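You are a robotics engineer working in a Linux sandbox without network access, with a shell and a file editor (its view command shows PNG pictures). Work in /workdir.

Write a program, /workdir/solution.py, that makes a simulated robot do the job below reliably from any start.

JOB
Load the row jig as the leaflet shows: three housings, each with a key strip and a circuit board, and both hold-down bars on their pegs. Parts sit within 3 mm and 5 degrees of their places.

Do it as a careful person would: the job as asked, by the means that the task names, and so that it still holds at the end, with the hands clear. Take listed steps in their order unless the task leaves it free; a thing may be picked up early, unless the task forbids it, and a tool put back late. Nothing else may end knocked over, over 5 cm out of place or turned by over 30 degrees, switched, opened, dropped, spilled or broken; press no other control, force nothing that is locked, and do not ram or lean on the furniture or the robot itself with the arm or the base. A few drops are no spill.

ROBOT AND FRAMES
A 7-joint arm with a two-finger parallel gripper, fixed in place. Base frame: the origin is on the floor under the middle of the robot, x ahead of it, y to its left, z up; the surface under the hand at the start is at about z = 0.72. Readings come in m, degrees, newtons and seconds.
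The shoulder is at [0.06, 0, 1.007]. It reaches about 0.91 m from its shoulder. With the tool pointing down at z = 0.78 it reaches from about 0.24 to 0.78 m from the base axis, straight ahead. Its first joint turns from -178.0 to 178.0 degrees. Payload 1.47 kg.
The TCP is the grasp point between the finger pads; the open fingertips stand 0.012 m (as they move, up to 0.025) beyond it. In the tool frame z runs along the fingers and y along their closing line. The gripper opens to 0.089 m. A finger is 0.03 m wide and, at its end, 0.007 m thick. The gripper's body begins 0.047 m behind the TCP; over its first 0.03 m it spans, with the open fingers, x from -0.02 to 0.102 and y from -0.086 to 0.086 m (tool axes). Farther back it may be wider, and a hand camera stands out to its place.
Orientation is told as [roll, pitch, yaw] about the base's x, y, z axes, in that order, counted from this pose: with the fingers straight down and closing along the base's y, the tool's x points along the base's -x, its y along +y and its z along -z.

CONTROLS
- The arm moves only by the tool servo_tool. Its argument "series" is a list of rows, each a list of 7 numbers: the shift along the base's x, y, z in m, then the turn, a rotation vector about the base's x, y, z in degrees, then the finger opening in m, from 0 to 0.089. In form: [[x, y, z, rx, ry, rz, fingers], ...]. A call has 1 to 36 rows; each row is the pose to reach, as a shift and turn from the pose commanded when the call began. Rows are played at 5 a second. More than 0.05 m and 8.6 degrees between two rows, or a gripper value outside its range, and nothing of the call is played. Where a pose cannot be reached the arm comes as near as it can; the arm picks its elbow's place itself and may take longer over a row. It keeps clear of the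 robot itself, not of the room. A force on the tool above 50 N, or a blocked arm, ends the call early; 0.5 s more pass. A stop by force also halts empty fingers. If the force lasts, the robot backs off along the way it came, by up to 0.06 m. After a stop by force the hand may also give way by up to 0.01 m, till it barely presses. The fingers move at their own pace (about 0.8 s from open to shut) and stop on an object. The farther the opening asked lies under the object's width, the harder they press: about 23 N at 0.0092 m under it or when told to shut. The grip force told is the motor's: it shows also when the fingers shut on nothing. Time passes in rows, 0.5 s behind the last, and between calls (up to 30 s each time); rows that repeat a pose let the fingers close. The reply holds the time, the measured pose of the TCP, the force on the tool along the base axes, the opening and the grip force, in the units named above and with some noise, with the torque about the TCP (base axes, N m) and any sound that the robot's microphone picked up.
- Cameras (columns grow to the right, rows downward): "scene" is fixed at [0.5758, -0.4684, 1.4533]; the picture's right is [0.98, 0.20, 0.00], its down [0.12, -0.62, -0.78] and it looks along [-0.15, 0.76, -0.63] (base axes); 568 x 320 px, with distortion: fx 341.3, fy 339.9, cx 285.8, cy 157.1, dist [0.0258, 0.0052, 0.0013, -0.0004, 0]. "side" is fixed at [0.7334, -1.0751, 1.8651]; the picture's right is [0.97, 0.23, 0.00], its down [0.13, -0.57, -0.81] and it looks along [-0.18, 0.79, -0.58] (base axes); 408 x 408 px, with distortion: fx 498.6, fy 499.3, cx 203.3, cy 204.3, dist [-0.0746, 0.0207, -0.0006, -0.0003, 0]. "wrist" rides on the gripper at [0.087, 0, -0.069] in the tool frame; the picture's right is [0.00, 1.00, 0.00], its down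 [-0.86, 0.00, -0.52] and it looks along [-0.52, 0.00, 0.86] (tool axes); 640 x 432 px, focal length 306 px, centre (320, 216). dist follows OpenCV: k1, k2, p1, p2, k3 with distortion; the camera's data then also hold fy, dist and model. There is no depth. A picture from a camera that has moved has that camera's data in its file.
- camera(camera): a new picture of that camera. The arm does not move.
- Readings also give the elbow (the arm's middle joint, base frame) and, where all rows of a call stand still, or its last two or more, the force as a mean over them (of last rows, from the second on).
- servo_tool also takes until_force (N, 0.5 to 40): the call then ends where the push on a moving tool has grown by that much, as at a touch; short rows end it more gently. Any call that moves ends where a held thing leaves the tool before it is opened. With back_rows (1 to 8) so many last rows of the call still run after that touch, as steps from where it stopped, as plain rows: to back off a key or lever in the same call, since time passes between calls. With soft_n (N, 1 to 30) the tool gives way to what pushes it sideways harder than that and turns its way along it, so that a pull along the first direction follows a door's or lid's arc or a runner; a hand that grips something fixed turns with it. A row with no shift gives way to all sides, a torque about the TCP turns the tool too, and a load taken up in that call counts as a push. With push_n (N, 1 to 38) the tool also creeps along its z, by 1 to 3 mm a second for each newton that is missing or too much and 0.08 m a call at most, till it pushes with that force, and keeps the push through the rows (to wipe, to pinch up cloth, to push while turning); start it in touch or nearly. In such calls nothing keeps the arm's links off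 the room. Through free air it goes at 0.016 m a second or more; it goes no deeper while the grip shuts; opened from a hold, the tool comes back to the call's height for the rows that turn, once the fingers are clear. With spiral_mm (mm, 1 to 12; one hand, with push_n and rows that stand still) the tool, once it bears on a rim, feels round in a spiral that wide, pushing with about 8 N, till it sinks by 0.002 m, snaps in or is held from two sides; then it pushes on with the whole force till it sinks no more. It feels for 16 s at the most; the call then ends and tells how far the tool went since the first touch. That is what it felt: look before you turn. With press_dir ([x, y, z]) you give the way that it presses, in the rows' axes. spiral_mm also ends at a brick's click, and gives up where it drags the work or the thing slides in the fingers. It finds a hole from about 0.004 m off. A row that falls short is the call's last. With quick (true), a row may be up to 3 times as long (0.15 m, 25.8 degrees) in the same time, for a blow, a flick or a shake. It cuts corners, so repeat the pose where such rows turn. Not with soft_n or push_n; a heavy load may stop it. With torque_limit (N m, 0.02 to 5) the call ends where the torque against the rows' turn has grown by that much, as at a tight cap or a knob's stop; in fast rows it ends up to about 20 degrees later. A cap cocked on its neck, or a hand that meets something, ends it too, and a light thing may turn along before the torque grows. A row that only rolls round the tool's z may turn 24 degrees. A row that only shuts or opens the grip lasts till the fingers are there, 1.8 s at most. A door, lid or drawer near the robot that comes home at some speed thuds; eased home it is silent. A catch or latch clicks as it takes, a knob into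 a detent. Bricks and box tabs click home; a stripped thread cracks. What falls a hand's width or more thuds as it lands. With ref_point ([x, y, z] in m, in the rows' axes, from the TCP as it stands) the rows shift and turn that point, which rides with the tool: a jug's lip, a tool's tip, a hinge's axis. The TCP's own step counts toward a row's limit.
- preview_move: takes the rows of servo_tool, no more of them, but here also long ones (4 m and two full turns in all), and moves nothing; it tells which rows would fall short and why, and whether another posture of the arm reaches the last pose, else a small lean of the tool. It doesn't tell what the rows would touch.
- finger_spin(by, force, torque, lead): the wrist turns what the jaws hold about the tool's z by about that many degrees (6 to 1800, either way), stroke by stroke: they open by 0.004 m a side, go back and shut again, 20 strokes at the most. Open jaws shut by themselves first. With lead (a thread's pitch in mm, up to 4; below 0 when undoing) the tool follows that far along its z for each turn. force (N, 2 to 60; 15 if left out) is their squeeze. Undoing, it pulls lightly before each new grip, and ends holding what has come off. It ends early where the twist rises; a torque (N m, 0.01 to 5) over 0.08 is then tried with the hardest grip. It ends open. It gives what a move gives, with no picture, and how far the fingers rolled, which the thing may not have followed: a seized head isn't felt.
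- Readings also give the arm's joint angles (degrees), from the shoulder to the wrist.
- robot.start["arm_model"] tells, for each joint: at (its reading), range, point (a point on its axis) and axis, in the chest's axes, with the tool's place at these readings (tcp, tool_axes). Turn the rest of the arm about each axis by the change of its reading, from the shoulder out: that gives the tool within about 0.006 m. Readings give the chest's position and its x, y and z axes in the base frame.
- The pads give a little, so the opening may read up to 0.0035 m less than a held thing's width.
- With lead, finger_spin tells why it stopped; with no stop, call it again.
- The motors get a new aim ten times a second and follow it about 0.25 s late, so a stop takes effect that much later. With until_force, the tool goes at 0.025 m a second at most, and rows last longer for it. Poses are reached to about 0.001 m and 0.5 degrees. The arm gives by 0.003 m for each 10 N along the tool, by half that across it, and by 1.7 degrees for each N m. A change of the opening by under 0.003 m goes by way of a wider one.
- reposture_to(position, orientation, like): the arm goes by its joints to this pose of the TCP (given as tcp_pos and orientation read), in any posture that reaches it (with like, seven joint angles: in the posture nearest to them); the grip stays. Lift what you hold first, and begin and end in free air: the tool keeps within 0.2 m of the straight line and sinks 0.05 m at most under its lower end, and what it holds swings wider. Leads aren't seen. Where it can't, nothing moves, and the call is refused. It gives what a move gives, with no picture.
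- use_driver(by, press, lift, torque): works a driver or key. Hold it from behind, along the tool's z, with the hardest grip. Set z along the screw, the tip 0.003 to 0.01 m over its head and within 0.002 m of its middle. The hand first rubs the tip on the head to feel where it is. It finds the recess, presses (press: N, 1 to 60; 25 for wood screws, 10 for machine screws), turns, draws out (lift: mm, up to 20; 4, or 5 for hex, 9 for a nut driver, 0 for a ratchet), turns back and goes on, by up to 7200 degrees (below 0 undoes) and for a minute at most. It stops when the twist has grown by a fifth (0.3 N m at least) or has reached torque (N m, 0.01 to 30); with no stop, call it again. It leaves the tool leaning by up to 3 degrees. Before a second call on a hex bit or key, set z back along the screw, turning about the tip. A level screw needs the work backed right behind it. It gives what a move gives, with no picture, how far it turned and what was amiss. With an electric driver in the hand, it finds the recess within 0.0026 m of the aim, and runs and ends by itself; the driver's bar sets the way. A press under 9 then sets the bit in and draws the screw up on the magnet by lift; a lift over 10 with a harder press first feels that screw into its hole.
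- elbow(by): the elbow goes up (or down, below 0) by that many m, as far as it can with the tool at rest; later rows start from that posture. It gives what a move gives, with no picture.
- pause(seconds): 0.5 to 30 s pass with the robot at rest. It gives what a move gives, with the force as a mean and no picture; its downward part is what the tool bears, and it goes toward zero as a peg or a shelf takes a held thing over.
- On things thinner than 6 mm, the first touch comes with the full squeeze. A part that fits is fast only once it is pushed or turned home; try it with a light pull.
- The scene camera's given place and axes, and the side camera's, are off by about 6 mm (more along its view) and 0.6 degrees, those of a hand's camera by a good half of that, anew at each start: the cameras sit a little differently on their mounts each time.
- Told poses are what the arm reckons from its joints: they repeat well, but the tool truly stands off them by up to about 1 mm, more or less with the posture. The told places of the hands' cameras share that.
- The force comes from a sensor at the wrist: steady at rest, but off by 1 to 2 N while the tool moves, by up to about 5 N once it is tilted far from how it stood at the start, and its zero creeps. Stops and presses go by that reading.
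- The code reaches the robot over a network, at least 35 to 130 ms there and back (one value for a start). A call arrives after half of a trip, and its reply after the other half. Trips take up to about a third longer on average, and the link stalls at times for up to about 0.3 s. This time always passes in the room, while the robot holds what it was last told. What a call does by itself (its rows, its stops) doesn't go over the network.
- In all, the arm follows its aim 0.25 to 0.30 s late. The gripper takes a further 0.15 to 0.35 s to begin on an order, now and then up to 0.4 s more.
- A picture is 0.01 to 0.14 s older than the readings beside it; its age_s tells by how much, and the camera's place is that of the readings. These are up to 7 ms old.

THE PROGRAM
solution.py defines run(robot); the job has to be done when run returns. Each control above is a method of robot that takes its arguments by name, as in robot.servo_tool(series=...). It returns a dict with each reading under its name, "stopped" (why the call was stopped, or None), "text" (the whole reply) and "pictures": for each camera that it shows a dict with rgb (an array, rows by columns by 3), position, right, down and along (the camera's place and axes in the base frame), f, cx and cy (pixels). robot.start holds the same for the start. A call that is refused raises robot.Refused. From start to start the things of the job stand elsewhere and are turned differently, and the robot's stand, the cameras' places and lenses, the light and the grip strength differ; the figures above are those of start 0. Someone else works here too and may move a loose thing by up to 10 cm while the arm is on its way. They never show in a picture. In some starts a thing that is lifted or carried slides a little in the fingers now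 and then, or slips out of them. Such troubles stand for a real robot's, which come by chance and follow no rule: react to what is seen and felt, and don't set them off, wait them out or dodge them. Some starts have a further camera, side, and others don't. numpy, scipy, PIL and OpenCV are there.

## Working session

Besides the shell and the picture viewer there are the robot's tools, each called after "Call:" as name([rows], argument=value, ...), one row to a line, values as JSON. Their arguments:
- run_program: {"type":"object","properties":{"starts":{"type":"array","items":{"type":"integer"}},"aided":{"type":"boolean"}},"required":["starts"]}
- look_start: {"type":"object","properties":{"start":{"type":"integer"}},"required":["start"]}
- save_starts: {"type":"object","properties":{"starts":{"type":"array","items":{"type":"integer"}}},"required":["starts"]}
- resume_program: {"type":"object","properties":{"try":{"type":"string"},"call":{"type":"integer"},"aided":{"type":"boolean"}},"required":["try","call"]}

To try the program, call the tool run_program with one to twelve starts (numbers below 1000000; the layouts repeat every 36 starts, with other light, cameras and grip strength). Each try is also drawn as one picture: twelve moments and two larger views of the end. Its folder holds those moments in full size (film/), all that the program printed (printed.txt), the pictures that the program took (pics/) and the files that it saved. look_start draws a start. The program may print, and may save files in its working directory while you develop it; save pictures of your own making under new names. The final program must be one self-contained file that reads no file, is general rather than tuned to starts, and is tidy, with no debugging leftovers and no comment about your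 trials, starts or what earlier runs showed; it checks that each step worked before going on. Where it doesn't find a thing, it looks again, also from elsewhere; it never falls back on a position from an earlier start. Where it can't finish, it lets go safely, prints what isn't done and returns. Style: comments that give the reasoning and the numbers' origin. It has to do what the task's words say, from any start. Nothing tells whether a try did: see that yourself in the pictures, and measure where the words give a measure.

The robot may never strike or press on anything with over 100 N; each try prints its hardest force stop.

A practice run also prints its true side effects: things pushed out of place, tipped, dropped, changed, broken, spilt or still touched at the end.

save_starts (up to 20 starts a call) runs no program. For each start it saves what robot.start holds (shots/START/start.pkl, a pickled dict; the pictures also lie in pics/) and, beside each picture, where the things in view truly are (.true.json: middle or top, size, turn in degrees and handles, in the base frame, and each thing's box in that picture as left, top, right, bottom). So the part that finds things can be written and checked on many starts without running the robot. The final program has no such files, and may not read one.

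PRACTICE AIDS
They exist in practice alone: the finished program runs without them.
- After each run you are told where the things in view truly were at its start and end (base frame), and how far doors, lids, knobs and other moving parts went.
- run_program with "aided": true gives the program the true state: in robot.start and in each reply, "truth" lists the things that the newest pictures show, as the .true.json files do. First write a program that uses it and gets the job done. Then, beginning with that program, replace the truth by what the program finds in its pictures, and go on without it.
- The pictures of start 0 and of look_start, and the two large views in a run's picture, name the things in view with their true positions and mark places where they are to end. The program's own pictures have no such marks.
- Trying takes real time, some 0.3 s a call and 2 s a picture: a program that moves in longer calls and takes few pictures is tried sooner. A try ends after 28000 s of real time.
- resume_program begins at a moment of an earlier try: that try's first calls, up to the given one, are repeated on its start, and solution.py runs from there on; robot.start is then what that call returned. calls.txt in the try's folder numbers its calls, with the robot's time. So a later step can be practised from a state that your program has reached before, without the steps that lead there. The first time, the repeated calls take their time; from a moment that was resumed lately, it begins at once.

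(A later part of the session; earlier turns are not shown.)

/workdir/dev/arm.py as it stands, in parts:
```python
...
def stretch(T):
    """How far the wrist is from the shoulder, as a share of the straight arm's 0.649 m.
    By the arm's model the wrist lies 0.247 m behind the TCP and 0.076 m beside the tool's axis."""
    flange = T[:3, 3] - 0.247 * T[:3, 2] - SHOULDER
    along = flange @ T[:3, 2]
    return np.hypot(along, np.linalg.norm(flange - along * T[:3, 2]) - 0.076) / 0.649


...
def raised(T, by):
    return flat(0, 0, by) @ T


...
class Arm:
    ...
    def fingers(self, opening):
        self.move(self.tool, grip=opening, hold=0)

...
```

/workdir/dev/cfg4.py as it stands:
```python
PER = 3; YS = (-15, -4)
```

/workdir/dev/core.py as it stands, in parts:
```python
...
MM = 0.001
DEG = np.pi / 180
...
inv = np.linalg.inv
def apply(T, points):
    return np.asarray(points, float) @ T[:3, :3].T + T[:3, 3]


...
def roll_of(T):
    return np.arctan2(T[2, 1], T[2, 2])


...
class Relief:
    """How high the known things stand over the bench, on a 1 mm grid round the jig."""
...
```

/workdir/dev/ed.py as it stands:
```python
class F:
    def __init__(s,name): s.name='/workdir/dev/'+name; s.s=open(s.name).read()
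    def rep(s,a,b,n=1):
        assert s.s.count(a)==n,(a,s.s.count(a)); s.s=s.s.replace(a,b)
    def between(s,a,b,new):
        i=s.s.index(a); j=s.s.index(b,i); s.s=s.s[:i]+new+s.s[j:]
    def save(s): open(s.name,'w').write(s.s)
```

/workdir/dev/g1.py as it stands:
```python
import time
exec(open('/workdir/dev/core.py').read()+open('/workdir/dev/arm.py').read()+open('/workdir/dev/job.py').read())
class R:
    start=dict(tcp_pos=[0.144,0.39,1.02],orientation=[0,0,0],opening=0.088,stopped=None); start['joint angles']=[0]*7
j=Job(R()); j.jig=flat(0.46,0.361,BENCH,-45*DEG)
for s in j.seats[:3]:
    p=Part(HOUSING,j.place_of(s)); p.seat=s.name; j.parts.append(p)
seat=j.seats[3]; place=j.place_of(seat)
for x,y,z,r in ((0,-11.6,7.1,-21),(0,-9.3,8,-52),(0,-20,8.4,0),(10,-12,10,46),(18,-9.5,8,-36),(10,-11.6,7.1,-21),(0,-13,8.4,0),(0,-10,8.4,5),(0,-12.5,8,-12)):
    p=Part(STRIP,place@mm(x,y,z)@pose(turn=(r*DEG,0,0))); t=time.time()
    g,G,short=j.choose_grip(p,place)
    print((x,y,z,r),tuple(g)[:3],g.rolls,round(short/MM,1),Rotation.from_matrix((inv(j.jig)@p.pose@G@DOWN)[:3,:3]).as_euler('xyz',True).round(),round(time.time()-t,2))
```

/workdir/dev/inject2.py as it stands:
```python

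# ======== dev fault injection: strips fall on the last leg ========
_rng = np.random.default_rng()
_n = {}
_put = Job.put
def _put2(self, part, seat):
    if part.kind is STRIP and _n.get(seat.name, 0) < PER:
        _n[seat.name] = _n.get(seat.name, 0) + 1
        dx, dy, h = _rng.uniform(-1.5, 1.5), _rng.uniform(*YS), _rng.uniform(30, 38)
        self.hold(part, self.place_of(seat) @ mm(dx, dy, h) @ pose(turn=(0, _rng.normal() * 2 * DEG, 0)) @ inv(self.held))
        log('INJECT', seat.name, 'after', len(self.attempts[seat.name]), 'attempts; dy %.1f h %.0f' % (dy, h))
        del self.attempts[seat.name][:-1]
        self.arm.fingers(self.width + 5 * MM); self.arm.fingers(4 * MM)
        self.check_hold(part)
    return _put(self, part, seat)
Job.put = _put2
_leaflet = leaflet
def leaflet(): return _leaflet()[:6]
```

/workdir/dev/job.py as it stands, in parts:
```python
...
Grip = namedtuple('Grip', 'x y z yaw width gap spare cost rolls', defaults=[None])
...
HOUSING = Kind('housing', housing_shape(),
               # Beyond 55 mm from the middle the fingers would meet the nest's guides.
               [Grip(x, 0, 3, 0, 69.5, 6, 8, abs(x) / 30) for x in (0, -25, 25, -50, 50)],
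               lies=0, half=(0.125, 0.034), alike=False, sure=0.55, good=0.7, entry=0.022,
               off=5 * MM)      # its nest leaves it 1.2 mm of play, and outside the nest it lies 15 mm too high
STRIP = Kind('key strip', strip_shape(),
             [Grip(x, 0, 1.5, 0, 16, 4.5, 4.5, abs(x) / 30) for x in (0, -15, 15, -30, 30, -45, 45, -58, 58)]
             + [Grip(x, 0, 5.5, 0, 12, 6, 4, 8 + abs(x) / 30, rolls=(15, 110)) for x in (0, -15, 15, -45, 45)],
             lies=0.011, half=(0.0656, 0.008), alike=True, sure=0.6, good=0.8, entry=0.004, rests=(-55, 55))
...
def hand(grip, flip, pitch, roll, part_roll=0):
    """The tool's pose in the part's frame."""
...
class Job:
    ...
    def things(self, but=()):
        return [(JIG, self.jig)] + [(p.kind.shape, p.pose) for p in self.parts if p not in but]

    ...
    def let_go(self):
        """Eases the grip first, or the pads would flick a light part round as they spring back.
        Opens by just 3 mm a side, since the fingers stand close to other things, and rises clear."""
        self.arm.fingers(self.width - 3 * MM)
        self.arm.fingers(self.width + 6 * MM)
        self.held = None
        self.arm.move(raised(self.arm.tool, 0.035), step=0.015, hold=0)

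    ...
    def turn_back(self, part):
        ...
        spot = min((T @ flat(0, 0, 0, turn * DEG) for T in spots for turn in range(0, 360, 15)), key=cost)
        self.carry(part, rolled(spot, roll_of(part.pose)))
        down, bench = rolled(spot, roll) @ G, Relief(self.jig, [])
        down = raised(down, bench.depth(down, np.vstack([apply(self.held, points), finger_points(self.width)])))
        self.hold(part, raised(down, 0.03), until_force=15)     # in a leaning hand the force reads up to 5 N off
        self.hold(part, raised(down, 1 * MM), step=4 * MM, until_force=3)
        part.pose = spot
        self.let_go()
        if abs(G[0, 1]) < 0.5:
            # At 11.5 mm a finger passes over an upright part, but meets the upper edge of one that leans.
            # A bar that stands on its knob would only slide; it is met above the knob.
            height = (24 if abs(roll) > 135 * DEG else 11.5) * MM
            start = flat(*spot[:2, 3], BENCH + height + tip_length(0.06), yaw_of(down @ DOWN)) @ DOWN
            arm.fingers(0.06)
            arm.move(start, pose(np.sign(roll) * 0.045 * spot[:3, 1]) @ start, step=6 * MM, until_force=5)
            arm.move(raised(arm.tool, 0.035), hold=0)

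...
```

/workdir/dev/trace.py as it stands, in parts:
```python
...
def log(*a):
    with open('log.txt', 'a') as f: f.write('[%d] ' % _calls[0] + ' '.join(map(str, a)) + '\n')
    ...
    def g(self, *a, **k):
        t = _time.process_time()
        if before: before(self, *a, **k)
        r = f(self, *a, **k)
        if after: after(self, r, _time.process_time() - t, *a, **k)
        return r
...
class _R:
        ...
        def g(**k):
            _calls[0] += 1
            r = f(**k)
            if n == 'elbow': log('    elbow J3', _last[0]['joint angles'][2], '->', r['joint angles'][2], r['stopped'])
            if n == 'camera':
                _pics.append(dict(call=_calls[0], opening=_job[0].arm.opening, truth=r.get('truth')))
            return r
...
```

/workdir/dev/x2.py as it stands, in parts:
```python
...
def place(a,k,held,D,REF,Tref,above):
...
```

Call:
run_program(starts=[528,6,17,26])

```text
start 528: the program ran to its end; ended at 940 s after 575 calls; force stops 0; side effects: none; picture: runs/065_start528/film.png
truly, at the start (base frame, m): control panel housing middle [0.151, 0.487, 0.735], turned -41.0 degrees; rubber key strip middle [0.69, 0.233, 0.735], turned -46.0 degrees; display circuit board middle [0.537, 0.085, 0.738], turned -47.0 degrees; control panel housing middle [0.233, 0.566, 0.735], turned -41.0 degrees; rubber key strip middle [0.715, 0.254, 0.735], turned -47.0 degrees; display circuit board middle [0.593, 0.139, 0.738], turned -45.0 degrees; control panel housing middle [0.302, 0.644, 0.735], turned -46.0 degrees; rubber key strip middle [0.741, 0.276, 0.735], turned -46.0 degrees; display circuit board middle [0.65, 0.193, 0.738], turned -47.0 degrees; hold-down bar middle [0.737, 0.117, 0.735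], turned -45.0 degrees; hold-down bar middle [0.828, 0.017, 0.735], turned 153.0 degrees; foam parts rest middle [0.63, 0.172, 0.727], turned -46.0 degrees
truly, at the end (base frame, m): control panel housing middle [0.398, 0.3, 0.745], turned -45.0 degrees; rubber key strip middle [0.413, 0.314, 0.737], turned -44.0 degrees; display circuit board middle [0.537, 0.085, 0.738], turned -47.0 degrees; control panel housing middle [0.461, 0.361, 0.745], turned -45.0 degrees; rubber key strip middle [0.476, 0.376, 0.737], turned -45.0 degrees; display circuit board middle [0.593, 0.139, 0.738], turned -45.0 degrees; control panel housing middle [0.523, 0.424, 0.745], turned -45.0 degrees; rubber key strip middle [0.534, 0.436, 0.742], turned -42.0 degrees; display circuit board middle [0.65, 0.193, 0.738], turned -47.0 degrees; hold-down bar middle [0.737, 0.117, 0.735], turned -45.0 degrees; hold-down bar middle [0.828, 0.017, 0.735], turned 153.0 degrees; leaflet middle [0.681, 0.548, 0.853], turned -46.0 degrees; foam parts rest middle [0.63, 0.172, 0.727], turned -46.0 degrees
truly, parts that move: mailer left inner wall turns from 90 (shut) to 0 (open) degrees: 0 at the start, 0 to 0 on the way, 0 at the end
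['[575] PRINT Not in place: back key strip.\n']

start 6: the program ran to its end; ended at 670 s after 398 calls; force stops 0; side effects: none; picture: runs/065_start6/film.png
truly, at the start (base frame, m): control panel housing middle [0.338, 0.243, 0.735], turned -91.0 degrees; rubber key strip middle [0.509, -0.334, 0.735], turned -90.0 degrees; display circuit board middle [0.297, -0.333, 0.738], turned -91.0 degrees; control panel housing middle [0.435, 0.262, 0.735], turned 91.0 degrees; rubber key strip middle [0.542, -0.336, 0.735], turned -91.0 degrees; display circuit board middle [0.374, -0.334, 0.738], turned -89.0 degrees; control panel housing middle [0.573, 0.242, 0.735], turned -79.0 degrees; rubber key strip middle [0.576, -0.338, 0.735], turned -90.0 degrees; display circuit board middle [0.453, -0.334, 0.738], turned -91.0 degrees; hold-down bar middle [0.424, -0.444, 0.735], turned -90.0 degrees; hold-down bar middle [0.452, -0.545, 0.735], turned 94.0 degrees; foam parts rest middle [0.424, -0.335, 0.727], turned -90.0 degrees; leaflet middle [0.725, -0.141, 0.853], turned -89.0 degrees
truly, at the end (base frame, m): control panel housing middle [0.343, -0.071, 0.745], turned -90.0 degrees; rubber key strip middle [0.36, -0.071, 0.744], turned -90.0 degrees; display circuit board middle [0.297, -0.333, 0.738], turned -91.0 degrees; control panel housing middle [0.431, -0.069, 0.745], turned -90.0 degrees; rubber key strip middle [0.542, -0.336, 0.735], turned -91.0 degrees; display circuit board middle [0.374, -0.334, 0.738], turned -89.0 degrees; control panel housing middle [0.519, -0.07, 0.745], turned -90.0 degrees; rubber key strip middle [0.576, -0.338, 0.735], turned -90.0 degrees; display circuit board middle [0.453, -0.334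, 0.738], turned -91.0 degrees; hold-down bar middle [0.424, -0.444, 0.735], turned -90.0 degrees; hold-down bar middle [0.452, -0.545, 0.735], turned 94.0 degrees; foam parts rest middle [0.424, -0.335, 0.727], turned -90.0 degrees; leaflet middle [0.725, -0.141, 0.853], turned -89.0 degrees
truly, parts that move: mailer left inner wall turns from 90 (shut) to 0 (open) degrees: 0 at the start, 0 to 0 on the way, 0 at the end
['[398] PRINT Not in place: front key strip, middle key strip, back key strip.\n']

start 17: the program ran to its end; ended at 776 s after 482 calls; force stops 0; side effects: none; picture: runs/065_start17/film.png
truly, at the start (base frame, m): control panel housing middle [0.055, 0.458, 0.735], turned -40.0 degrees; rubber key strip middle [0.605, 0.208, 0.735], turned -44.0 degrees; display circuit board middle [0.455, 0.058, 0.738], turned -46.0 degrees; control panel housing middle [0.115, 0.549, 0.735], turned -43.0 degrees; rubber key strip middle [0.63, 0.231, 0.735], turned -46.0 degrees; display circuit board middle [0.51, 0.113, 0.738], turned -44.0 degrees; control panel housing middle [0.209, 0.621, 0.735], turned -52.0 degrees; rubber key strip middle [0.655, 0.253, 0.735], turned -45.0 degrees; display circuit board middle [0.566, 0.168, 0.738], turned -46.0 degrees; hold-down bar middle [0.623, 0.072, 0.735], turned -45.0 degrees; hold-down bar middle [0.703, -0.012, 0.735], turned -49.0 degrees; foam parts rest middle [0.546, 0.147, 0.727], turned -45.0 degrees
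truly, at the end (base frame, m): control panel housing middle [0.292, 0.264, 0.745], turned -45.0 degrees; rubber key strip middle [0.303, 0.275, 0.744], turned -46.0 degrees; display circuit board middle [0.455, 0.058, 0.738], turned -46.0 degrees; control panel housing middle [0.354, 0.326, 0.745], turned -45.0 degrees; rubber key strip middle [0.63, 0.231, 0.735], turned -46.0 degrees; display circuit board middle [0.51, 0.113, 0.738], turned -44.0 degrees; control panel housing middle [0.417, 0.388, 0.745], turned -45.0 degrees; rubber key strip middle [0.655, 0.253, 0.735], turned -45.0 degrees; display circuit board middle [0.565, 0.168, 0.738], turned -46.0 degrees; hold-down bar middle [0.623, 0.072, 0.735], turned -45.0 degrees; hold-down bar middle [0.703, -0.012, 0.735], turned -49.0 degrees; foam parts rest middle [0.546, 0.147, 0.727], turned -45.0 degrees; leaflet middle [0.562, 0.529, 0.853], turned -45.0 degrees
truly, parts that move: mailer left inner wall turns from 90 (shut) to 0 (open) degrees: 0 at the start, 0 to 0 on the way, 0 at the end
['[482] PRINT Not in place: front key strip, middle key strip, back key strip.\n']

start 26: the program ran to its end; ended at 773 s after 441 calls; force stops 0; side effects: none; picture: runs/065_start26/film.png
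truly, at the start (base frame, m): control panel housing middle [0.176, 0.514, 0.735], turned -47.0 degrees; rubber key strip middle [0.698, 0.245, 0.735], turned -44.0 degrees; display circuit board middle [0.549, 0.094, 0.738], turned -46.0 degrees; control panel housing middle [0.237, 0.588, 0.735], turned -42.0 degrees; rubber key strip middle [0.724, 0.268, 0.735], turned -45.0 degrees; display circuit board middle [0.604, 0.15, 0.738], turned -44.0 degrees; control panel housing middle [0.308, 0.689, 0.735], turned -47.0 degrees; rubber key strip middle [0.749, 0.29, 0.735], turned -45.0 degrees; display circuit board middle [0.659, 0.205, 0.738], turned -46.0 degrees; hold-down bar middle [0.73, 0.116, 0.735], turned -46.0 degrees; hold-down bar middle [0.775, 0.047, 0.735], turned -62.0 degrees; foam parts rest middle [0.64, 0.184, 0.727], turned -45.0 degrees
truly, at the end (base frame, m): control panel housing middle [0.398, 0.298, 0.745], turned -45.0 degrees; rubber key strip middle [0.413, 0.312, 0.737], turned -45.0 degrees; display circuit board middle [0.549, 0.095, 0.738], turned -46.0 degrees; control panel housing middle [0.461, 0.361, 0.745], turned -45.0 degrees; rubber key strip middle [0.476, 0.375, 0.737], turned -45.0 degrees; display circuit board middle [0.604, 0.15, 0.738], turned -44.0 degrees; control panel housing middle [0.522, 0.424, 0.745], turned -45.0 degrees; rubber key strip middle [0.537, 0.438, 0.737], turned -45.0 degrees; display circuit board middle [0.659, 0.205, 0.738], turned -46.0 degrees; hold-down bar middle [0.73, 0.116, 0.735], turned -46.0 degrees; hold-down bar middle [0.775, 0.047, 0.735], turned -62.0 degrees; leaflet middle [0.656, 0.578, 0.853], turned -45.0 degrees; foam parts rest middle [0.64, 0.184, 0.727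], turned -45.0 degrees
truly, parts that move: mailer left inner wall turns from 90 (shut) to 0 (open) degrees: 0 at the start, 0 to 0 on the way, 0 at the end
['[441] PRINT The jig is loaded.\n']
```

```bash
cd /workdir/runs; for s in 528 6 17 26; do echo "=== $s"; sed -n '/INJECT/,$p' 065_start$s/log.txt | grep -E "INJECT|grip \(|RUB|PRINT|TURN|DONE|LAY" | sed -e 's/stretch.*//' -e 's/key strip//' | cut -c1-125; done
```

```text
=== 528
[148] INJECT front  after 0 attempts; dy -6.6 h 35
[150] PRINT front : it slipped out of the fingers
[163]   RUB -0.6 -6.9 5.3 0.7 -0.2 0.1
[196]   RUB -0.8 -4.2 3.5 -20.7 -0.1 0.1
[214] DONE front  0.4 -0.2 -0.2 1.8 -0.3 0.4
[214]   grip (255.2 105.1 11.9 1.0 0.2 -1.7) (-30, 0, 1.5)   -30.0 0.0 26.5 0.0 -0.0 180.0 short 0.0 
[223] INJECT middle  after 0 attempts; dy -8.4 h 33
[225] PRINT middle : it slipped out of the fingers
[238]   RUB -0.9 -7.6 5.8 1.1 -0.4 -0.2
[256]   RUB 0.1 -5.6 5.8 1.1 -0.2 -0.2
[284]   RUB 0.7 -4.3 3.6 -23.3 -0.5 -0.6
[302] DONE middle  -0.7 0.2 -0.5 0.7 -0.3 -0.2
[302]   grip (258.0 138.9 11.7 2.4 -0.1 -0.9) (-30, 0, 1.5)   -30.0 -2.2 27.1 -5.0 -0.0 180.0 short 0.0 
[311] INJECT back  after 0 attempts; dy -8.7 h 36
[313] PRINT back : it slipped out of the fingers
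[326]   grip (-0.9 103.2 18.0 -17.5 1.8 3.3) (0, 0, 5.5)  (15, 110) 0.0 -6.0 24.5 17.5 -0.0 -0.0 short 4.0 
[330] PRINT back : the fingers meet something
[345]   grip (-0.6 102.6 18.9 -23.9 1.7 3.2) (0, 0, 5.5)  (15, 110) 0.0 -8.1 23.7 -23.9 -0.0 180.0 short 4.0 
[350] PRINT back : the fingers meet something
[363]   grip (-0.9 103.0 18.8 -21.3 1.9 3.2) (-15, 0, 5.5)  (15, 110) -15.0 -7.2 24.1 21.3 -0.0 -0.0 short 4.0 
[367] PRINT back : the fingers meet something
[380]   grip (-0.4 103.0 18.6 -23.0 1.6 3.1) (-15, 0, 5.5)  (15, 110) -15.0 -7.8 23.8 -23.0 0.0 180.0 short 4.0 
[385] PRINT back : the fingers meet something
[398]   grip (-1.1 103.4 18.4 -20.8 1.6 3.0) (-45, 0, 5.5)  (15, 110) -45.0 -7.1 24.1 20.8 0.0 -0.0 short 4.0 
[402] PRINT back : the fingers meet something
[415]   grip (-0.7 103.2 18.8 -22.6 1.7 3.0) (-45, 0, 5.5)  (15, 110) -45.0 -7.7 23.9 -22.6 -0.0 180.0 short 4.0 
[420] PRINT back : the fingers meet something
[433]   grip (-1.0 103.5 18.4 -19.9 1.6 3.1) (0, 0, 1.5)   -8.5 -2.0 30.7 5.3 -19.9 -1.8 short 4.5 
[437] PRINT back : the fingers meet something
[450]   grip (-0.4 102.7 18.7 -22.7 1.5 3.1) (15, 0, 5.5)  (15, 110) 15.0 -7.7 23.9 22.7 0.0 -0.0 short 4.0 
[454] PRINT back : the fingers meet something
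[467]   grip (-0.3 102.8 18.9 -22.4 1.5 3.1) (15, 0, 5.5)  (15, 110) 15.0 -7.6 23.9 -22.4 0.0 180.0 short 4.0 
[471] PRINT back : the fingers meet something
[484]   grip (-0.3 103.5 18.9 -19.2 1.7 3.2) (0, 0, 1.5)   -8.5 -2.0 30.7 5.3 -19.9 -1.8 short 4.5 
[488] PRINT back : the fingers meet something
[501]   grip (-0.6 102.6 18.5 -22.3 1.5 3.3) (0, 0, 5.5)  (15, 110) -0.0 -9.1 23.2 27.3 0.0 -0.0 short 4.0 
[505] PRINT back : the fingers meet something
[518]   grip (-0.7 103.3 18.0 -16.8 1.6 3.4) (0, 0, 1.5)   -8.5 -2.0 30.7 5.3 -19.9 -1.8 short 4.5 
[522] PRINT back : the fingers meet something
[535]   grip (-0.7 102.8 18.5 -21.4 1.5 3.4) (0, 0, 1.5)   -8.5 -2.0 30.7 5.3 -19.9 -1.8 short 4.5 
[539] PRINT back : the fingers meet something
[552]   grip (-0.6 102.6 18.6 -20.9 1.6 3.3) (0, 0, 5.5)  (15, 110) 0.0 -8.7 23.4 -25.9 -0.0 180.0 short 4.0 
[557] PRINT back : the fingers meet something
[570]   grip (-0.8 103.5 18.5 -19.2 1.5 3.2) (15, 0, 1.5)   6.5 -2.0 30.7 5.3 -19.9 -1.8 short 4.5 
[574] PRINT back : the fingers meet something
[575] PRINT Not in place: back .
=== 6
[117] INJECT front  after 0 attempts; dy -10.4 h 32
[119] PRINT front : it slipped out of the fingers
[133]   grip (0.3 -74.8 19.8 -24.7 -0.4 -0.3) (0, 0, 1.5)   0.0 0.0 26.5 0.0 -0.0 180.0 short 4.5 
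[136] PRINT front : the hand does not get to it
[153]   grip (0.9 -76.0 21.6 -52.2 -0.3 -0.2) (0, 0, 5.5)  (15, 110) 0.0 -15.7 17.7 52.2 0.0 -0.0 short 4.0 
[157] PRINT front : the fingers meet something
[170]   grip (0.9 -75.7 21.3 -51.4 0.1 -0.2) (0, 0, 5.5)  (15, 110) 0.0 -15.6 17.9 -51.5 -0.0 180.0 short 4.0 
[174] PRINT front : the fingers meet something
[190]   grip (0.7 -75.8 22.0 -51.8 0.0 -0.2) (15, 0, 5.5)  (15, 110) 15.0 -15.7 17.8 -51.9 -0.0 -180.0 short 4.0 
[194] PRINT front : the fingers meet something
[208]   grip (0.8 -75.8 21.7 -52.1 -0.4 -0.3) (15, 0, 5.5)  (15, 110) 15.0 -15.7 17.7 52.1 0.0 -0.0 short 4.0 
[212] PRINT front : the fingers meet something
[226]   grip (1.0 -75.6 21.4 -51.8 -0.2 -0.2) (-15, 0, 5.5)  (15, 110) -15.0 -15.7 17.8 -51.9 -0.0 -180.0 short 4.0 
[230] PRINT front : the fingers meet something
[244]   grip (0.8 -75.6 21.9 -51.8 -0.3 -0.2) (-15, 0, 5.5)  (15, 110) -15.0 -15.7 17.8 51.8 0.0 -0.0 short 4.0 
[248] PRINT front : the fingers meet something
[262]   grip (0.9 -75.3 21.6 -52.2 -0.3 -0.3) (45, 0, 5.5)  (15, 110) 45.0 -15.7 17.7 -52.2 -0.0 180.0 short 4.0 
[266] PRINT front : the fingers meet something
[282]   grip (0.9 -75.2 21.7 -51.9 -0.2 -0.3) (-45, 0, 5.5)  (15, 110) -45.0 -15.7 17.8 -51.9 -0.0 180.0 short 4.0 
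[286] PRINT front : the fingers meet something
[304]   grip (1.2 -74.9 21.7 -51.9 -0.0 -0.2) (45, 0, 5.5)  (15, 110) 45.0 -15.7 17.8 52.0 0.0 -0.0 short 4.0 
[308] PRINT front : the fingers meet something
[322]   grip (1.1 -74.8 21.7 -51.6 -0.4 -0.2) (-45, 0, 5.5)  (15, 110) -45.0 -15.6 17.9 51.6 0.0 -0.0 short 4.0 
[326] PRINT front : the fingers meet something
[339]   grip (1.0 -74.8 21.8 -51.8 0.0 -0.2) (45, 0, 5.5)  (15, 110) 45.0 -16.7 16.4 -56.9 -0.0 180.0 short 4.0 
[343] PRINT front : the fingers meet something
[357]   grip (1.2 -74.7 21.8 -52.1 -0.1 -0.2) (-45, 0, 5.5)  (15, 110) -45.0 -16.7 16.3 -57.2 0.0 180.0 short 4.0 
[361] PRINT front : the fingers meet something
[376]   grip (1.2 -74.7 21.8 -51.9 -0.1 -0.2) (45, 0, 5.5)  (15, 110) 45.0 -16.7 16.4 57.0 0.0 -0.0 short 4.0 
[380] PRINT front : the fingers meet something
[393]   grip (1.3 -74.7 21.8 -52.0 -0.4 -0.2) (-45, 0, 5.5)  (15, 110) -45.0 -16.7 16.3 57.1 0.0 -0.0 short 4.0 
[397] PRINT front : the fingers meet something
[398] PRINT Not in place: front , middle key strip, back key strip.
=== 17
[171] INJECT front  after 0 attempts; dy -8.5 h 33
[173] PRINT front : it slipped out of the fingers
[186]   grip (-0.3 -75.5 21.9 -51.5 -0.2 -1.2) (0, 0, 5.5)  (15, 110) 0.0 -15.6 17.9 -51.6 -0.0 180.0 short 4.0 
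[190] PRINT front : the fingers meet something
[203]   grip (-0.7 -75.2 21.3 -51.0 -0.1 -1.1) (0, 0, 5.5)  (15, 110) 0.0 -15.5 18.0 51.0 0.0 -0.0 short 4.0 
[207] PRINT front : the fingers meet something
[226]   grip (-0.8 -75.1 21.4 -50.9 -0.2 -1.3) (15, 0, 5.5)  (15, 110) 15.0 -15.5 18.1 -50.9 -0.0 180.0 short 4.0 
[231] PRINT front : the fingers meet something
[249]   grip (-0.7 -75.1 21.5 -51.2 -0.1 -1.2) (15, 0, 5.5)  (15, 110) 15.0 -15.5 18.0 51.3 0.0 -0.0 short 4.0 
[254] PRINT front : the fingers meet something
[269]   grip (-0.6 -75.0 21.3 -50.7 0.0 -1.2) (-15, 0, 5.5)  (15, 110) -15.0 -15.4 18.1 -50.7 -0.0 -180.0 short 4.0 
[273] PRINT front : the fingers meet something
[288]   grip (-0.7 -75.2 21.7 -51.3 0.1 -1.1) (-15, 0, 5.5)  (15, 110) -15.0 -15.6 17.9 51.3 0.0 -0.0 short 4.0 
[292] PRINT front : the fingers meet something
[310]   grip (-0.7 -75.1 21.5 -50.7 -0.1 -1.2) (45, 0, 5.5)  (15, 110) 45.0 -15.4 18.1 -50.8 -0.0 180.0 short 4.0 
[314] PRINT front : the fingers meet something
[333]   grip (-0.8 -75.2 21.5 -51.4 -0.0 -1.2) (45, 0, 5.5)  (15, 110) 45.0 -15.6 17.9 51.4 0.0 -0.0 short 4.0 
[337] PRINT front : the fingers meet something
[352]   grip (-0.7 -75.6 21.5 -50.9 -0.4 -1.3) (0, 0, 5.5)  (15, 110) 0.0 -16.5 16.7 -55.9 -0.0 -180.0 short 4.0 
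[356] PRINT front : the fingers meet something
[371]   grip (-0.9 -75.2 21.1 -50.8 0.2 -1.2) (-45, 0, 5.5)  (15, 110) -45.0 -15.4 18.1 50.9 0.0 -0.0 short 4.0 
[375] PRINT front : the fingers meet something
[391]   grip (-0.6 -75.0 21.3 -50.6 -0.1 -1.2) (0, 0, 5.5)  (15, 110) -0.0 -16.4 16.8 55.6 0.0 -0.0 short 4.0 
[395] PRINT front : the fingers meet something
[408]   grip (-0.7 -75.2 21.8 -51.3 -0.1 -1.2) (-45, 0, 5.5)  (15, 110) -45.0 -15.5 17.9 -51.3 -0.0 180.0 short 4.0 
[412] PRINT front : the fingers meet something
[431]   grip (-0.8 -75.1 21.3 -51.5 -0.1 -1.2) (15, 0, 5.5)  (15, 110) 15.0 -16.6 16.5 -56.6 -0.0 180.0 short 4.0 
[436] PRINT front : the fingers meet something
[453]   grip (-0.9 -75.3 21.5 -51.3 -0.0 -1.1) (15, 0, 5.5)  (15, 110) 15.0 -16.6 16.6 56.3 0.0 -0.0 short 4.0 
[458] PRINT front : the fingers meet something
[476]   grip (-0.7 -75.1 21.2 -50.5 -0.2 -1.2) (-15, 0, 5.5)  (15, 110) -15.0 -16.4 16.8 -55.5 0.0 180.0 short 4.0 
[481] PRINT front : the fingers meet something
[482] PRINT Not in place: front , middle key strip, back key strip.
=== 26
[107] INJECT front  after 0 attempts; dy -9.0 h 32
[109] PRINT front : it slipped out of the fingers
[122]   RUB 0.9 -6.1 5.2 0.9 -0.1 -1.6
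[150]   grip (1.2 -75.8 19.1 -3.2 -0.1 -0.7) (0, 0, 1.5)   0.0 0.0 26.5 0.0 -0.0 -0.0 short 4.5 
[154] PRINT front : the fingers meet something
[167]   RUB 0.7 -7.5 5.2 1.3 -0.1 -0.6
[200]   grip (4.6 -76.8 20.7 -8.2 0.5 3.0) (-30, 0, 1.5)   -30.0 -2.2 27.1 -5.0 -0.0 180.0 short 2.5 
[209] INJECT front  after 4 attempts; dy -5.1 h 36
[211] PRINT front : it slipped out of the fingers
[224]   RUB -3.7 -3.8 5.5 -1.8 -0.1 0.2
[253]   RUB 0.5 -0.4 3.0 -7.5 1.8 0.4
[265] DONE front  0.7 0.3 -0.6 2.9 -0.2 0.1
[265]   grip (252.9 120.7 10.1 1.6 -0.4 -0.5) (0, 0, 1.5)   -4.3 0.0 28.7 0.0 10.0 180.0 short 0.0 
[274] PRINT middle : it slipped out of the fingers
[287]   RUB 0.3 -3.9 2.5 -18.5 0.5 0.8
[315]   RUB -0.0 -2.4 2.9 -15.1 0.6 2.1
[337] DONE middle  0.6 0.1 -0.4 3.1 -0.2 -0.3
[337]   grip (255.3 154.8 9.6 2.6 -0.5 0.2) (-30, 0, 1.5)   -34.3 -2.1 29.3 -5.1 10.0 179.1 short 0.0 
[345] PRINT back : it slipped out of the fingers
[358]   grip (19.4 92.6 21.5 2.0 -0.0 1.1) (-15, 0, 1.5)   -15.0 0.0 26.5 0.0 -0.0 180.0 short 0.0 
[367] INJECT back  after 1 attempts; dy -7.1 h 33
[369] PRINT back : it slipped out of the fingers
[382]   RUB -1.2 -6.2 4.9 2.0 -0.0 1.3
[406]   RUB 0.6 -5.6 3.9 -28.2 0.2 0.0
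[434] DONE back  0.3 -0.4 -0.8 0.8 0.2 0.0
[441] PRINT The jig is loaded.
```

```bash
cd /workdir/dev; grep -n -A48 "def choose_grip" job.py | head -60; grep -n -B2 -A3 "^SHUT" job.py
```

```text
345:    def choose_grip(self, part, place):
346-        """The grip that has room and is within reach, both where the part lies and at its place.
347-        Costs of a few units rank what works; 20 and more mark what is tried only for want of anything else."""
348-        relief = Relief(self.jig, self.things(but=[part]))
349-        route = [raised(P, 0.04) for P in self.route(part, place)]
350-        lies = roll_of(part.pose)
351-        # What seems upright is taken as such; once a grip has failed, it may have rolled more than it seems.
352-        over = max(abs(lies) / DEG, 15 if self.failed else 0)
353-        grips = [g for g in part.kind.grips for low, high in [g.rolls or (0, 40)] if low <= over <= high]
354-        options = []
355-        # Leaning along the pads adds reach; leaning a little across them makes room for one finger.
356-        pitches, rolls = (0, -10, -20, -30, 10, 20, 30), (0, -5, 5)
357-        for grip, flip, pitch, roll in product(grips or part.kind.grips, (0, 1), pitches, rolls):
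358-            G = hand(grip, flip, pitch * DEG, roll * DEG, lies)
359-            take, leave = part.pose @ G, place @ G
360-            shut, wide = grip.width * MM, (grip.width + 2 * grip.gap) * MM
361-            # On a part that has rolled the fingers may close far, and must not pinch what it lies on.
362-            points = np.vstack([finger_points(w) for w in ((0, shut, wide) if grip.rolls else (shut, wide))] + [BODY])
363-            up, short = along_pads(take), 0
364-            for _ in range(3):      # a hand that leans toward a wall gains little by stopping short
365-                short += max(0, relief.depth(pose(short * up) @ take, points) + 0.5 * MM)
366-            body = apply(inv(self.jig) @ take, BODY)
367-            cost = grip.cost + abs(pitch) / 8 + abs(roll) / 2 + 3 * short / (grip.spare * MM)
368-            cost += 20 * (short > grip.spare * MM) + 50 * (body[:, 2].min() < 0.035)
369-            cost += 40 * max(0, body[:, 1].max() - 0.2)                     # the leaflet
370-            # What cannot be brought all the way is set down and taken anew, so the taking counts most.
371-            stages = [(2, [take, raised(take, 0.05)])]
372-            if grip.rolls and grip.yaw:
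373-                cost += max(0, abs(least_roll(G)) - 35 * DEG) / (5 * DEG)   # from 35 degrees a bar falls upright
374-            if not grip.rolls:
375-                cost += max(0, relief.depth(leave, finger_points(shut))) / (4 * MM)
376-                cost += max(0, G[:3, 3] @ G[:3, 0]) / 0.02                  # the camera belongs over the longer end
377-                stages.append((1, [leave] + [P @ G for P in route]))
378-            for weight, poses in stages:
379-                reach, twist = np.max([(stretch(T), abs(roll_joint(T))) for T in poses], 0)
380-                cost += weight * (150 * max(0, reach - 0.95) + 30 * (reach > REACH))
381-                cost += weight * max(0, twist - 115 * DEG) / (20 * DEG)
382-            # A failure tells against that very hold, and less against all of its style.
383-            for other, T in self.failed:
384-                if (other.yaw, other.rolls) == (grip.yaw, grip.rolls) and np.abs(T - take)[:3, 3].max() < 0.07:
385-                    cost += 3 + 3 * (np.abs(T - take).max() < 0.01)
386-            options.append((cost, grip, G, min(short, grip.spare * MM)))
387-        return min(options, key=lambda option: option[0])[1:]
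388-
389-    def draw_nearer(self, part):
390-        """Pulls in a part that no grip reaches. The shut fingers reach farther, since they can lean straight
391-        outward; they go down behind it, or behind a wall of it, as near to its middle as the arm gets."""
392-        arm, points = self.arm, finger_points(0)
393-        middle, G = flat(*part.pose[:3, 3], azimuth(part.pose)), hand(SHUT, 0, -40 * DEG, 0)
8-# the hand then stays upright, with its tips 5 mm below the given point.
9-Grip = namedtuple('Grip', 'x y z yaw width gap spare cost rolls', defaults=[None])
10:SHUT = Grip(*[0] * 8)       # the shut fingertips, to push with
11-
12-# lies: the usual height of its origin when loose; half: half its length and width; alike: looks the same when turned
13-# by 180 degrees; sure, good: scores from which a fit is believed, and is not bettered by trying on;
```

```bash
cd /workdir/dev; cat > e15.py <<'EOF'
from ed import F
f=F('job.py')
f.rep('''SHUT = Grip(*[0] * 8)       # the shut fingertips, to push with
''','''SHUT = Grip(*[0] * 8)       # the shut fingertips, to push with
# In a housing's frame: one finger goes down close along the wall, the other to 1 mm over the display's frame.
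# Closing, they stand a strip that lies in the trough between these on its edge, and hold it so.
PINCH = Grip(0, 12.5, 18.2, 0, 12, 5, 5, 6, rolls=(0, 110))
''')
f.between('''    def choose_grip(self, part, place):''','''            take, leave = part.pose @ G, place @ G''','''    def grips_for(self, part):
        """The grips that suit how the part lies; each with its frame in the part's, and that frame's roll."""
        lies = roll_of(part.pose)
        # What seems upright is taken as such; once a grip has failed, it may have rolled more than it seems.
        over = max(abs(lies) / DEG, 15 if self.failed else 0)
        grips = [g for g in part.kind.grips for low, high in [g.rolls or (0, 40)] if low <= over <= high]
        grips = [(grip, np.eye(4), lies) for grip in grips or part.kind.grips]
        for D in (inv(p.pose) @ part.pose for p in self.parts if p.kind is HOUSING and part.kind is STRIP):
            x, y, z = apply(D, (0, 0, 5 * MM)) / MM
            if abs(x) < 55 and 9 < y < 21 and z < 19 and abs(D[1, 0]) < np.sin(8 * DEG):      # in the trough
                grips.append((PINCH._replace(x=x), inv(D), 0))
        return grips

    def choose_grip(self, part, place):
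        """The grip that has room and is within reach, both where the part lies and at its place.
        Costs of a few units rank what works; 20 and more mark what is tried only for want of anything else."""
        relief = Relief(self.jig, self.things(but=[part]))
        route = [raised(P, 0.04) for P in self.route(part, place)]
        options = []
        # Leaning along the pads adds reach; leaning a little across them makes room for one finger.
        pitches, rolls = (0, -10, -20, -30, 10, 20, 30), (0, -5, 5)
        for (grip, frame, lies), flip, pitch, roll in product(self.grips_for(part), (0, 1), pitches, rolls):
            G = frame @ hand(grip, flip, pitch * DEG, roll * DEG, lies)
''')
f.rep('''        Opens by just 3 mm a side, since the fingers stand close to other things, and rises clear."""
        self.arm.fingers(self.width - 3 * MM)
        self.arm.fingers(self.width + 6 * MM)
''','''        Opens by just 3 mm a side, since the fingers stand close to other things, and rises clear.
        A strip that is held on its edge gets 20 mm, to topple onto its keys."""
        self.arm.fingers(self.width - 3 * MM)
        self.arm.fingers(max(self.width + 6 * MM, 20 * MM))
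''')
f.rep('''        if abs(G[0, 1]) < 0.5:
''','''        if abs(G[0, 1]) < 0.5 and abs(roll) > 10 * DEG:     # with less, the way it has rolled is not sure
''')
f.save()
EOF
python3 e15.py; ./mk.sh trace.py cfg4.py inject2.py; sed -i 's/for x,y,z,r in .*/for x,y,z,r in ((0,-11.6,7.1,-21),(0,-9.3,8,-52),(0,-20,8.4,0),(10,-12,10,46),(18,-9.5,8,-36),(10,-11.6,7.1,-21),(0,-13,8.4,0),(0,-10,8.4,5),(0,-12.5,8,-12),(0,-8,6,-25),(0,-6,5,-21),(1,-9,5.4,-3)):/' g1.py; python3 g1.py; echo "PER = 3; YS = (-13, -7)" > cfg4.py; ./mk.sh trace.py cfg4.py inject2.py
```

```text
1556 ../solution.py
(0, -11.6, 7.1, -21) (np.float64(6.940752364798943e-14), 12.5, 18.2) (0, 110) 1.3 [  0.  -0. 180.] 0.19
(0, -9.3, 8, -52) (np.float64(4.162031456637778e-14), 12.5, 18.2) (0, 110) 0.0 [  0.  -0. 180.] 0.08
(0, -20, 8.4, 0) (0, 0, 1.5) None 0.0 [  0.  -0. 180.] 0.12
(10, -12, 10, 46) (-15, 0, 5.5) (15, 110) 0.0 [  0.  -0. 180.] 0.07
(18, -9.5, 8, -36) (np.float64(18.0), 12.5, 18.2) (0, 110) 1.3 [  0.  -0. 180.] 0.19
(10, -11.6, 7.1, -21) (np.float64(10.000000000000064), 12.5, 18.2) (0, 110) 1.2 [-0. -0. -0.] 0.18
(0, -13, 8.4, 0) (0, 0, 1.5) None 0.0 [  0.  -0. 180.] 0.12
(0, -10, 8.4, 5) (0, 0, 1.5) None 0.2 [ 5. -0. -0.] 0.13
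(0, -12.5, 8, -12) (0, 0, 1.5) None 2.1 [ 12.   0. 180.] 0.13
(0, -8, 6, -25) (np.float64(2.7542340492333096e-14), 12.5, 18.2) (0, 110) 1.3 [  0.  -0. 180.] 0.19
(0, -6, 5, -21) (np.float64(2.777416022454606e-14), 12.5, 18.2) (0, 110) 1.3 [  0.  -0. 180.] 0.18
(1, -9, 5.4, -3) (np.float64(1.0000000000000147), 12.5, 18.2) (0, 110) 0.0 [  0.  -0. 180.] 0.13
1556 ../solution.py
```

Call:
run_program(starts=[6,17,528])

```text
start 6: the program ran to its end; ended at 1105 s after 603 calls; force stops 0; side effects: none; picture: runs/066_start6/film.png
truly, at the start (base frame, m): control panel housing middle [0.338, 0.243, 0.735], turned -91.0 degrees; rubber key strip middle [0.509, -0.334, 0.735], turned -90.0 degrees; display circuit board middle [0.297, -0.333, 0.738], turned -91.0 degrees; control panel housing middle [0.435, 0.262, 0.735], turned 91.0 degrees; rubber key strip middle [0.542, -0.336, 0.735], turned -91.0 degrees; display circuit board middle [0.374, -0.334, 0.738], turned -89.0 degrees; control panel housing middle [0.573, 0.242, 0.735], turned -79.0 degrees; rubber key strip middle [0.576, -0.338, 0.735], turned -90.0 degrees; display circuit board middle [0.453, -0.334, 0.738], turned -91.0 degrees; hold-down bar middle [0.424, -0.444, 0.735], turned -90.0 degrees; hold-down bar middle [0.452, -0.545, 0.735], turned 94.0 degrees; foam parts rest middle [0.424, -0.335, 0.727], turned -90.0 degrees; leaflet middle [0.725, -0.141, 0.853], turned -89.0 degrees
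truly, at the end (base frame, m): control panel housing middle [0.343, -0.07, 0.745], turned -90.0 degrees; rubber key strip middle [0.364, -0.069, 0.737], turned -90.0 degrees; display circuit board middle [0.297, -0.333, 0.738], turned -91.0 degrees; control panel housing middle [0.432, -0.069, 0.745], turned -90.0 degrees; rubber key strip middle [0.452, -0.069, 0.737], turned 90.0 degrees; display circuit board middle [0.374, -0.334, 0.738], turned -89.0 degrees; control panel housing middle [0.52, -0.069, 0.745], turned -90.0 degrees; rubber key strip middle [0.54, -0.07, 0.737], turned -90.0 degrees; display circuit board middle [0.453, -0.334, 0.738], turned -91.0 degrees; hold-down bar middle [0.424, -0.444, 0.735], turned -90.0 degrees; hold-down bar middle [0.452, -0.545, 0.735], turned 94.0 degrees; leaflet middle [0.725, -0.141, 0.853], turned -89.0 degrees; foam parts rest middle [0.424, -0.335, 0.727], turned -90.0 degrees
truly, parts that move: mailer left inner wall turns from 90 (shut) to 0 (open) degrees: 0 at the start, 0 to 0 on the way, 0 at the end
['[603] PRINT The jig is loaded.\n']

start 17: the program ran to its end; ended at 580 s after 318 calls; force stops 0; side effects: none; picture: runs/066_start17/film.png
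truly, at the start (base frame, m): control panel housing middle [0.055, 0.458, 0.735], turned -40.0 degrees; rubber key strip middle [0.605, 0.208, 0.735], turned -44.0 degrees; display circuit board middle [0.455, 0.058, 0.738], turned -46.0 degrees; control panel housing middle [0.115, 0.549, 0.735], turned -43.0 degrees; rubber key strip middle [0.63, 0.231, 0.735], turned -46.0 degrees; display circuit board middle [0.51, 0.113, 0.738], turned -44.0 degrees; control panel housing middle [0.209, 0.621, 0.735], turned -52.0 degrees; rubber key strip middle [0.655, 0.253, 0.735], turned -45.0 degrees; display circuit board middle [0.566, 0.168, 0.738], turned -46.0 degrees; hold-down bar middle [0.623, 0.072, 0.735], turned -45.0 degrees; hold-down bar middle [0.703, -0.012, 0.735], turned -49.0 degrees; foam parts rest middle [0.546, 0.147, 0.727], turned -45.0 degrees
truly, at the end (base frame, m): control panel housing middle [0.293, 0.264, 0.745], turned -45.0 degrees; rubber key strip middle [0.308, 0.278, 0.737], turned -45.0 degrees; display circuit board middle [0.455, 0.058, 0.738], turned -46.0 degrees; control panel housing middle [0.354, 0.327, 0.745], turned -45.0 degrees; rubber key strip middle [0.369, 0.342, 0.737], turned -44.0 degrees; display circuit board middle [0.51, 0.113, 0.738], turned -44.0 degrees; control panel housing middle [0.417, 0.389, 0.745], turned -45.0 degrees; rubber key strip middle [0.432, 0.403, 0.737], turned -46.0 degrees; display circuit board middle [0.566, 0.168, 0.738], turned -46.0 degrees; hold-down bar middle [0.623, 0.072, 0.735], turned -45.0 degrees; hold-down bar middle [0.703, -0.012, 0.735], turned -49.0 degrees; leaflet middle [0.562, 0.529, 0.853], turned -45.0 degrees; foam parts rest middle [0.546, 0.147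, 0.727], turned -45.0 degrees
truly, parts that move: mailer left inner wall turns from 90 (shut) to 0 (open) degrees: 0 at the start, 0 to 0 on the way, 0 at the end
['[318] PRINT The jig is loaded.\n']

start 528: the program ran to its end; ended at 869 s after 468 calls; force stops 0; side effects: none; picture: runs/066_start528/film.png
truly, at the start (base frame, m): control panel housing middle [0.151, 0.487, 0.735], turned -41.0 degrees; rubber key strip middle [0.69, 0.233, 0.735], turned -46.0 degrees; display circuit board middle [0.537, 0.085, 0.738], turned -47.0 degrees; control panel housing middle [0.233, 0.566, 0.735], turned -41.0 degrees; rubber key strip middle [0.715, 0.254, 0.735], turned -47.0 degrees; display circuit board middle [0.593, 0.139, 0.738], turned -45.0 degrees; control panel housing middle [0.302, 0.644, 0.735], turned -46.0 degrees; rubber key strip middle [0.741, 0.276, 0.735], turned -46.0 degrees; display circuit board middle [0.65, 0.193, 0.738], turned -47.0 degrees; hold-down bar middle [0.737, 0.117, 0.735], turned -45.0 degrees; hold-down bar middle [0.828, 0.017, 0.735], turned 153.0 degrees; foam parts rest middle [0.63, 0.172, 0.727], turned -46.0 degrees
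truly, at the end (base frame, m): control panel housing middle [0.399, 0.299, 0.745], turned -45.0 degrees; rubber key strip middle [0.414, 0.313, 0.737], turned -45.0 degrees; display circuit board middle [0.537, 0.085, 0.738], turned -47.0 degrees; control panel housing middle [0.46, 0.362, 0.745], turned -45.0 degrees; rubber key strip middle [0.475, 0.377, 0.737], turned -45.0 degrees; display circuit board middle [0.593, 0.139, 0.738], turned -45.0 degrees; control panel housing middle [0.522, 0.424, 0.745], turned -45.0 degrees; rubber key strip middle [0.538, 0.439, 0.737], turned -45.0 degrees; display circuit board middle [0.65, 0.193, 0.738], turned -47.0 degrees; hold-down bar middle [0.737, 0.117, 0.735], turned -45.0 degrees; hold-down bar middle [0.828, 0.017, 0.735], turned 153.0 degrees; leaflet middle [0.681, 0.548, 0.853], turned -46.0 degrees; foam parts rest middle [0.63, 0.172, 0.727], turned -46.0 degrees
truly, parts that move: mailer left inner wall turns from 90 (shut) to 0 (open) degrees: 0 at the start, 0 to 0 on the way, 0 at the end
['[468] PRINT The jig is loaded.\n']
```

```bash
cd /workdir/runs; cat > ../dev/inj.sh <<'EOF'
#!/bin/sh
for d in /workdir/runs/$1_start*; do echo "=== ${d##*/}"; sed -n '/INJECT/,$p' $d/log.txt | grep -E "INJECT|grip \(|RUB|PRINT|TURN|DONE|LAY|LOST" | grep -v "slipped out" | sed -E -e 's/stretch.*//' -e 's/key strip//' -e 's/-?[0-9]\.[0-9]+e-1[0-9]/0/' -e 's/np.float64\((-?[0-9]+\.?[0-9]?)[0-9]*\)/\1/' -e 's/\) +[-0-9. ]+ short/) short/' | cut -c1-${2:-100}; done
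EOF
chmod +x ../dev/inj.sh; ../dev/inj.sh 066
```

```text
=== 066_start17
[132] INJECT front  after 0 attempts; dy -9.4 h 33
[148]   RUB -0.6 -4.8 3.3 -24.6 -0.4 -0.0
[170] DONE front  0.7 -0.2 -0.7 -0.4 -0.2 0.1
[170]   grip (261.4 127.4 11.4 0.1 0.3 -0.4) (0, 0, 1.5) short 0.0 
[179] INJECT middle  after 0 attempts; dy -9.2 h 31
[194]   grip (0.3 13.0 19.5 -19.1 -1.0 -1.8) (0.4, 12.5, 18.2)  (0, 110) short 0.0 
[200]   TURN from -19 to -14 g 0.0084
[218]   grip (-321.3 -14.4 -0.3 0.6 -0.4 64.1) (0, 0, 1.5) short 0.0 
[227] INJECT middle  after 2 attempts; dy -9.4 h 30
[245]   RUB -0.8 -5.1 3.5 -25.7 -0.2 -0.0
[266] DONE middle  0.1 0.2 -0.7 0.0 -0.2 0.9
[266]   grip (263.4 161.4 11.5 2.0 0.1 0.1) (0, 0, 1.5) short 0.0 
[276] INJECT back  after 0 attempts; dy -8.5 h 32
[292]   RUB -0.4 -6.4 4.7 -33.4 -0.3 -0.1
[311] DONE back  0.3 0.5 -0.1 2.3 -0.0 -0.8
[318] PRINT The jig is loaded.
=== 066_start528
[133] INJECT front  after 0 attempts; dy -7.2 h 32
[148]   RUB -1.2 -6.6 5.5 -0.6 -0.1 -0.2
[176]   RUB 0.9 -6.7 5.8 -8.2 -0.4 -0.8
[204]   RUB -0.8 -5.3 3.7 -25.9 -0.1 0.0
[223] DONE front  0.7 0.1 -0.7 1.8 -0.2 -0.3
[223]   grip (255.2 105.0 11.9 0.9 0.3 -1.7) (-30, 0, 1.5) short 0.0 
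[232] INJECT middle  after 0 attempts; dy -10.9 h 36
[247]   grip (-1.6 10.5 20.1 -14.5 0.0 0.8) (-1.9, 12.5, 18.2)  (0, 110) short 1.4 
[253]   TURN from -15 to -9 g 0.0061
[266]   grip (-309.9 -19.5 3.8 -52.6 -0.0 -57.4) (0, 0, 5.5)  (15, 110) short 0.0 
[272]   TURN from -53 to -47 g 0.0104
[288]   grip (-311.2 -20.4 0.6 0.9 -0.0 -56.5) (0, 0, 1.5) short 0.0 
[297] INJECT middle  after 3 attempts; dy -8.6 h 37
[312]   RUB 0.3 -8.4 6.1 -20.9 -0.2 -0.0
[342]   RUB 0.8 -7.3 5.5 -3.2 -0.2 0.3
[357]   RUB -1.0 -5.1 3.7 -23.8 -0.0 0.0
[375] DONE middle  -0.4 -0.1 -0.7 2.2 -0.1 0.1
[375]   grip (258.0 138.7 11.7 2.1 -0.0 -0.9) (0, 0, 1.5) short 0.0 
[384] INJECT back  after 0 attempts; dy -10.8 h 35
[399]   grip (1.0 101.1 22.1 -51.9 -0.4 -0.7) (0.5, 12.5, 18.2)  (0, 110) short 1.4 
[405]   TURN from -52 to -47 g 0.0051
[421]   grip (-296.3 -21.0 0.5 2.3 -0.4 64.3) (0, 0, 1.5) short 0.0 
[430] INJECT back  after 2 attempts; dy -8.1 h 36
[445]   RUB -0.3 -5.4 3.9 -28.8 -0.0 0.0
[461] DONE back  0.7 0.1 -0.4 3.4 -0.3 -0.1
[468] PRINT The jig is loaded.
=== 066_start6
[131] INJECT front  after 0 attempts; dy -12.5 h 33
[147]   grip (-1.0 -78.5 20.0 -18.2 -0.4 -0.1) (-1.1, 12.5, 18.2)  (0, 110) short 1.3 
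[166]   grip (23.2 -97.5 23.3 -21.9 -0.1 0.1) (30, 0, 1.5) short 0.0 
[175] INJECT front  after 2 attempts; dy -13.0 h 30
[190]   grip (0.4 -82.0 22.6 1.2 -0.0 1.1) (0, 0, 1.5) short 0.0 
[199] INJECT front  after 2 attempts; dy -12.5 h 36
[216]   grip (-1.9 -81.3 21.8 -3.2 -0.2 -0.1) (0, 0, 1.5) short 0.0 
[248] DONE front  -0.5 0.1 -1.0 3.2 -0.1 0.4
[248]   grip (265.6 111.7 11.1 1.4 0.1 -0.8) (0, 0, 1.5) short 0.0 
[258] INJECT middle  after 0 attempts; dy -11.6 h 37
[277]   grip (0.4 13.2 22.4 -52.0 -0.2 0.1) (0.7, 12.5, 18.2)  (0, 110) short 0.0 
[283]   TURN from -52 to -47 g 0.0099
[298]   grip (-233.7 -18.8 1.4 -53.4 3.3 61.9) (-15, 0, 5.5)  (15, 110) short 0.9 
[304]   TURN from -54 to -48 g 0.0087
[320]   grip (-324.1 7.0 1.2 -5.2 0.7 -59.3) (0, 0, 1.5) short 0.0 
[329] INJECT middle  after 3 attempts; dy -8.0 h 30
[344]   RUB 1.6 -6.7 5.7 -2.5 0.3 -0.6
[376]   RUB 1.3 -5.3 5.3 -0.5 0.2 0.0
[404]   RUB 1.4 -5.2 5.5 -0.6 0.0 0.8
[434]   RUB -0.0 -6.0 4.3 -30.1 0.2 0.0
[454] DONE middle  0.2 -0.2 -0.5 1.3 0.0 0.3
[454]   grip (267.9 145.4 11.1 2.7 -0.1 0.0) (0, 0, 1.5) short 0.0 
[463] INJECT back  after 0 attempts; dy -10.3 h 34
[478]   grip (0.7 99.9 21.9 -52.0 0.1 0.3) (0.8, 12.5, 18.2)  (0, 110) short 1.4 
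[484]   TURN from -52 to -47 g 0.0051
[500]   grip (-319.8 -100.0 1.3 2.1 0.1 -45.4) (0, 0, 1.5) short 0.0 
[509] INJECT back  after 2 attempts; dy -8.3 h 37
[524]   RUB 0.5 -6.5 5.1 2.4 -0.3 0.9
[552]   RUB 1.1 -6.0 5.4 0.3 -0.3 0.8
[580]   RUB 0.6 -5.0 4.0 -25.7 0.2 0.4
[596] DONE back  0.6 0.2 -0.4 3.0 -0.2 -0.2
[603] PRINT The jig is loaded.
```

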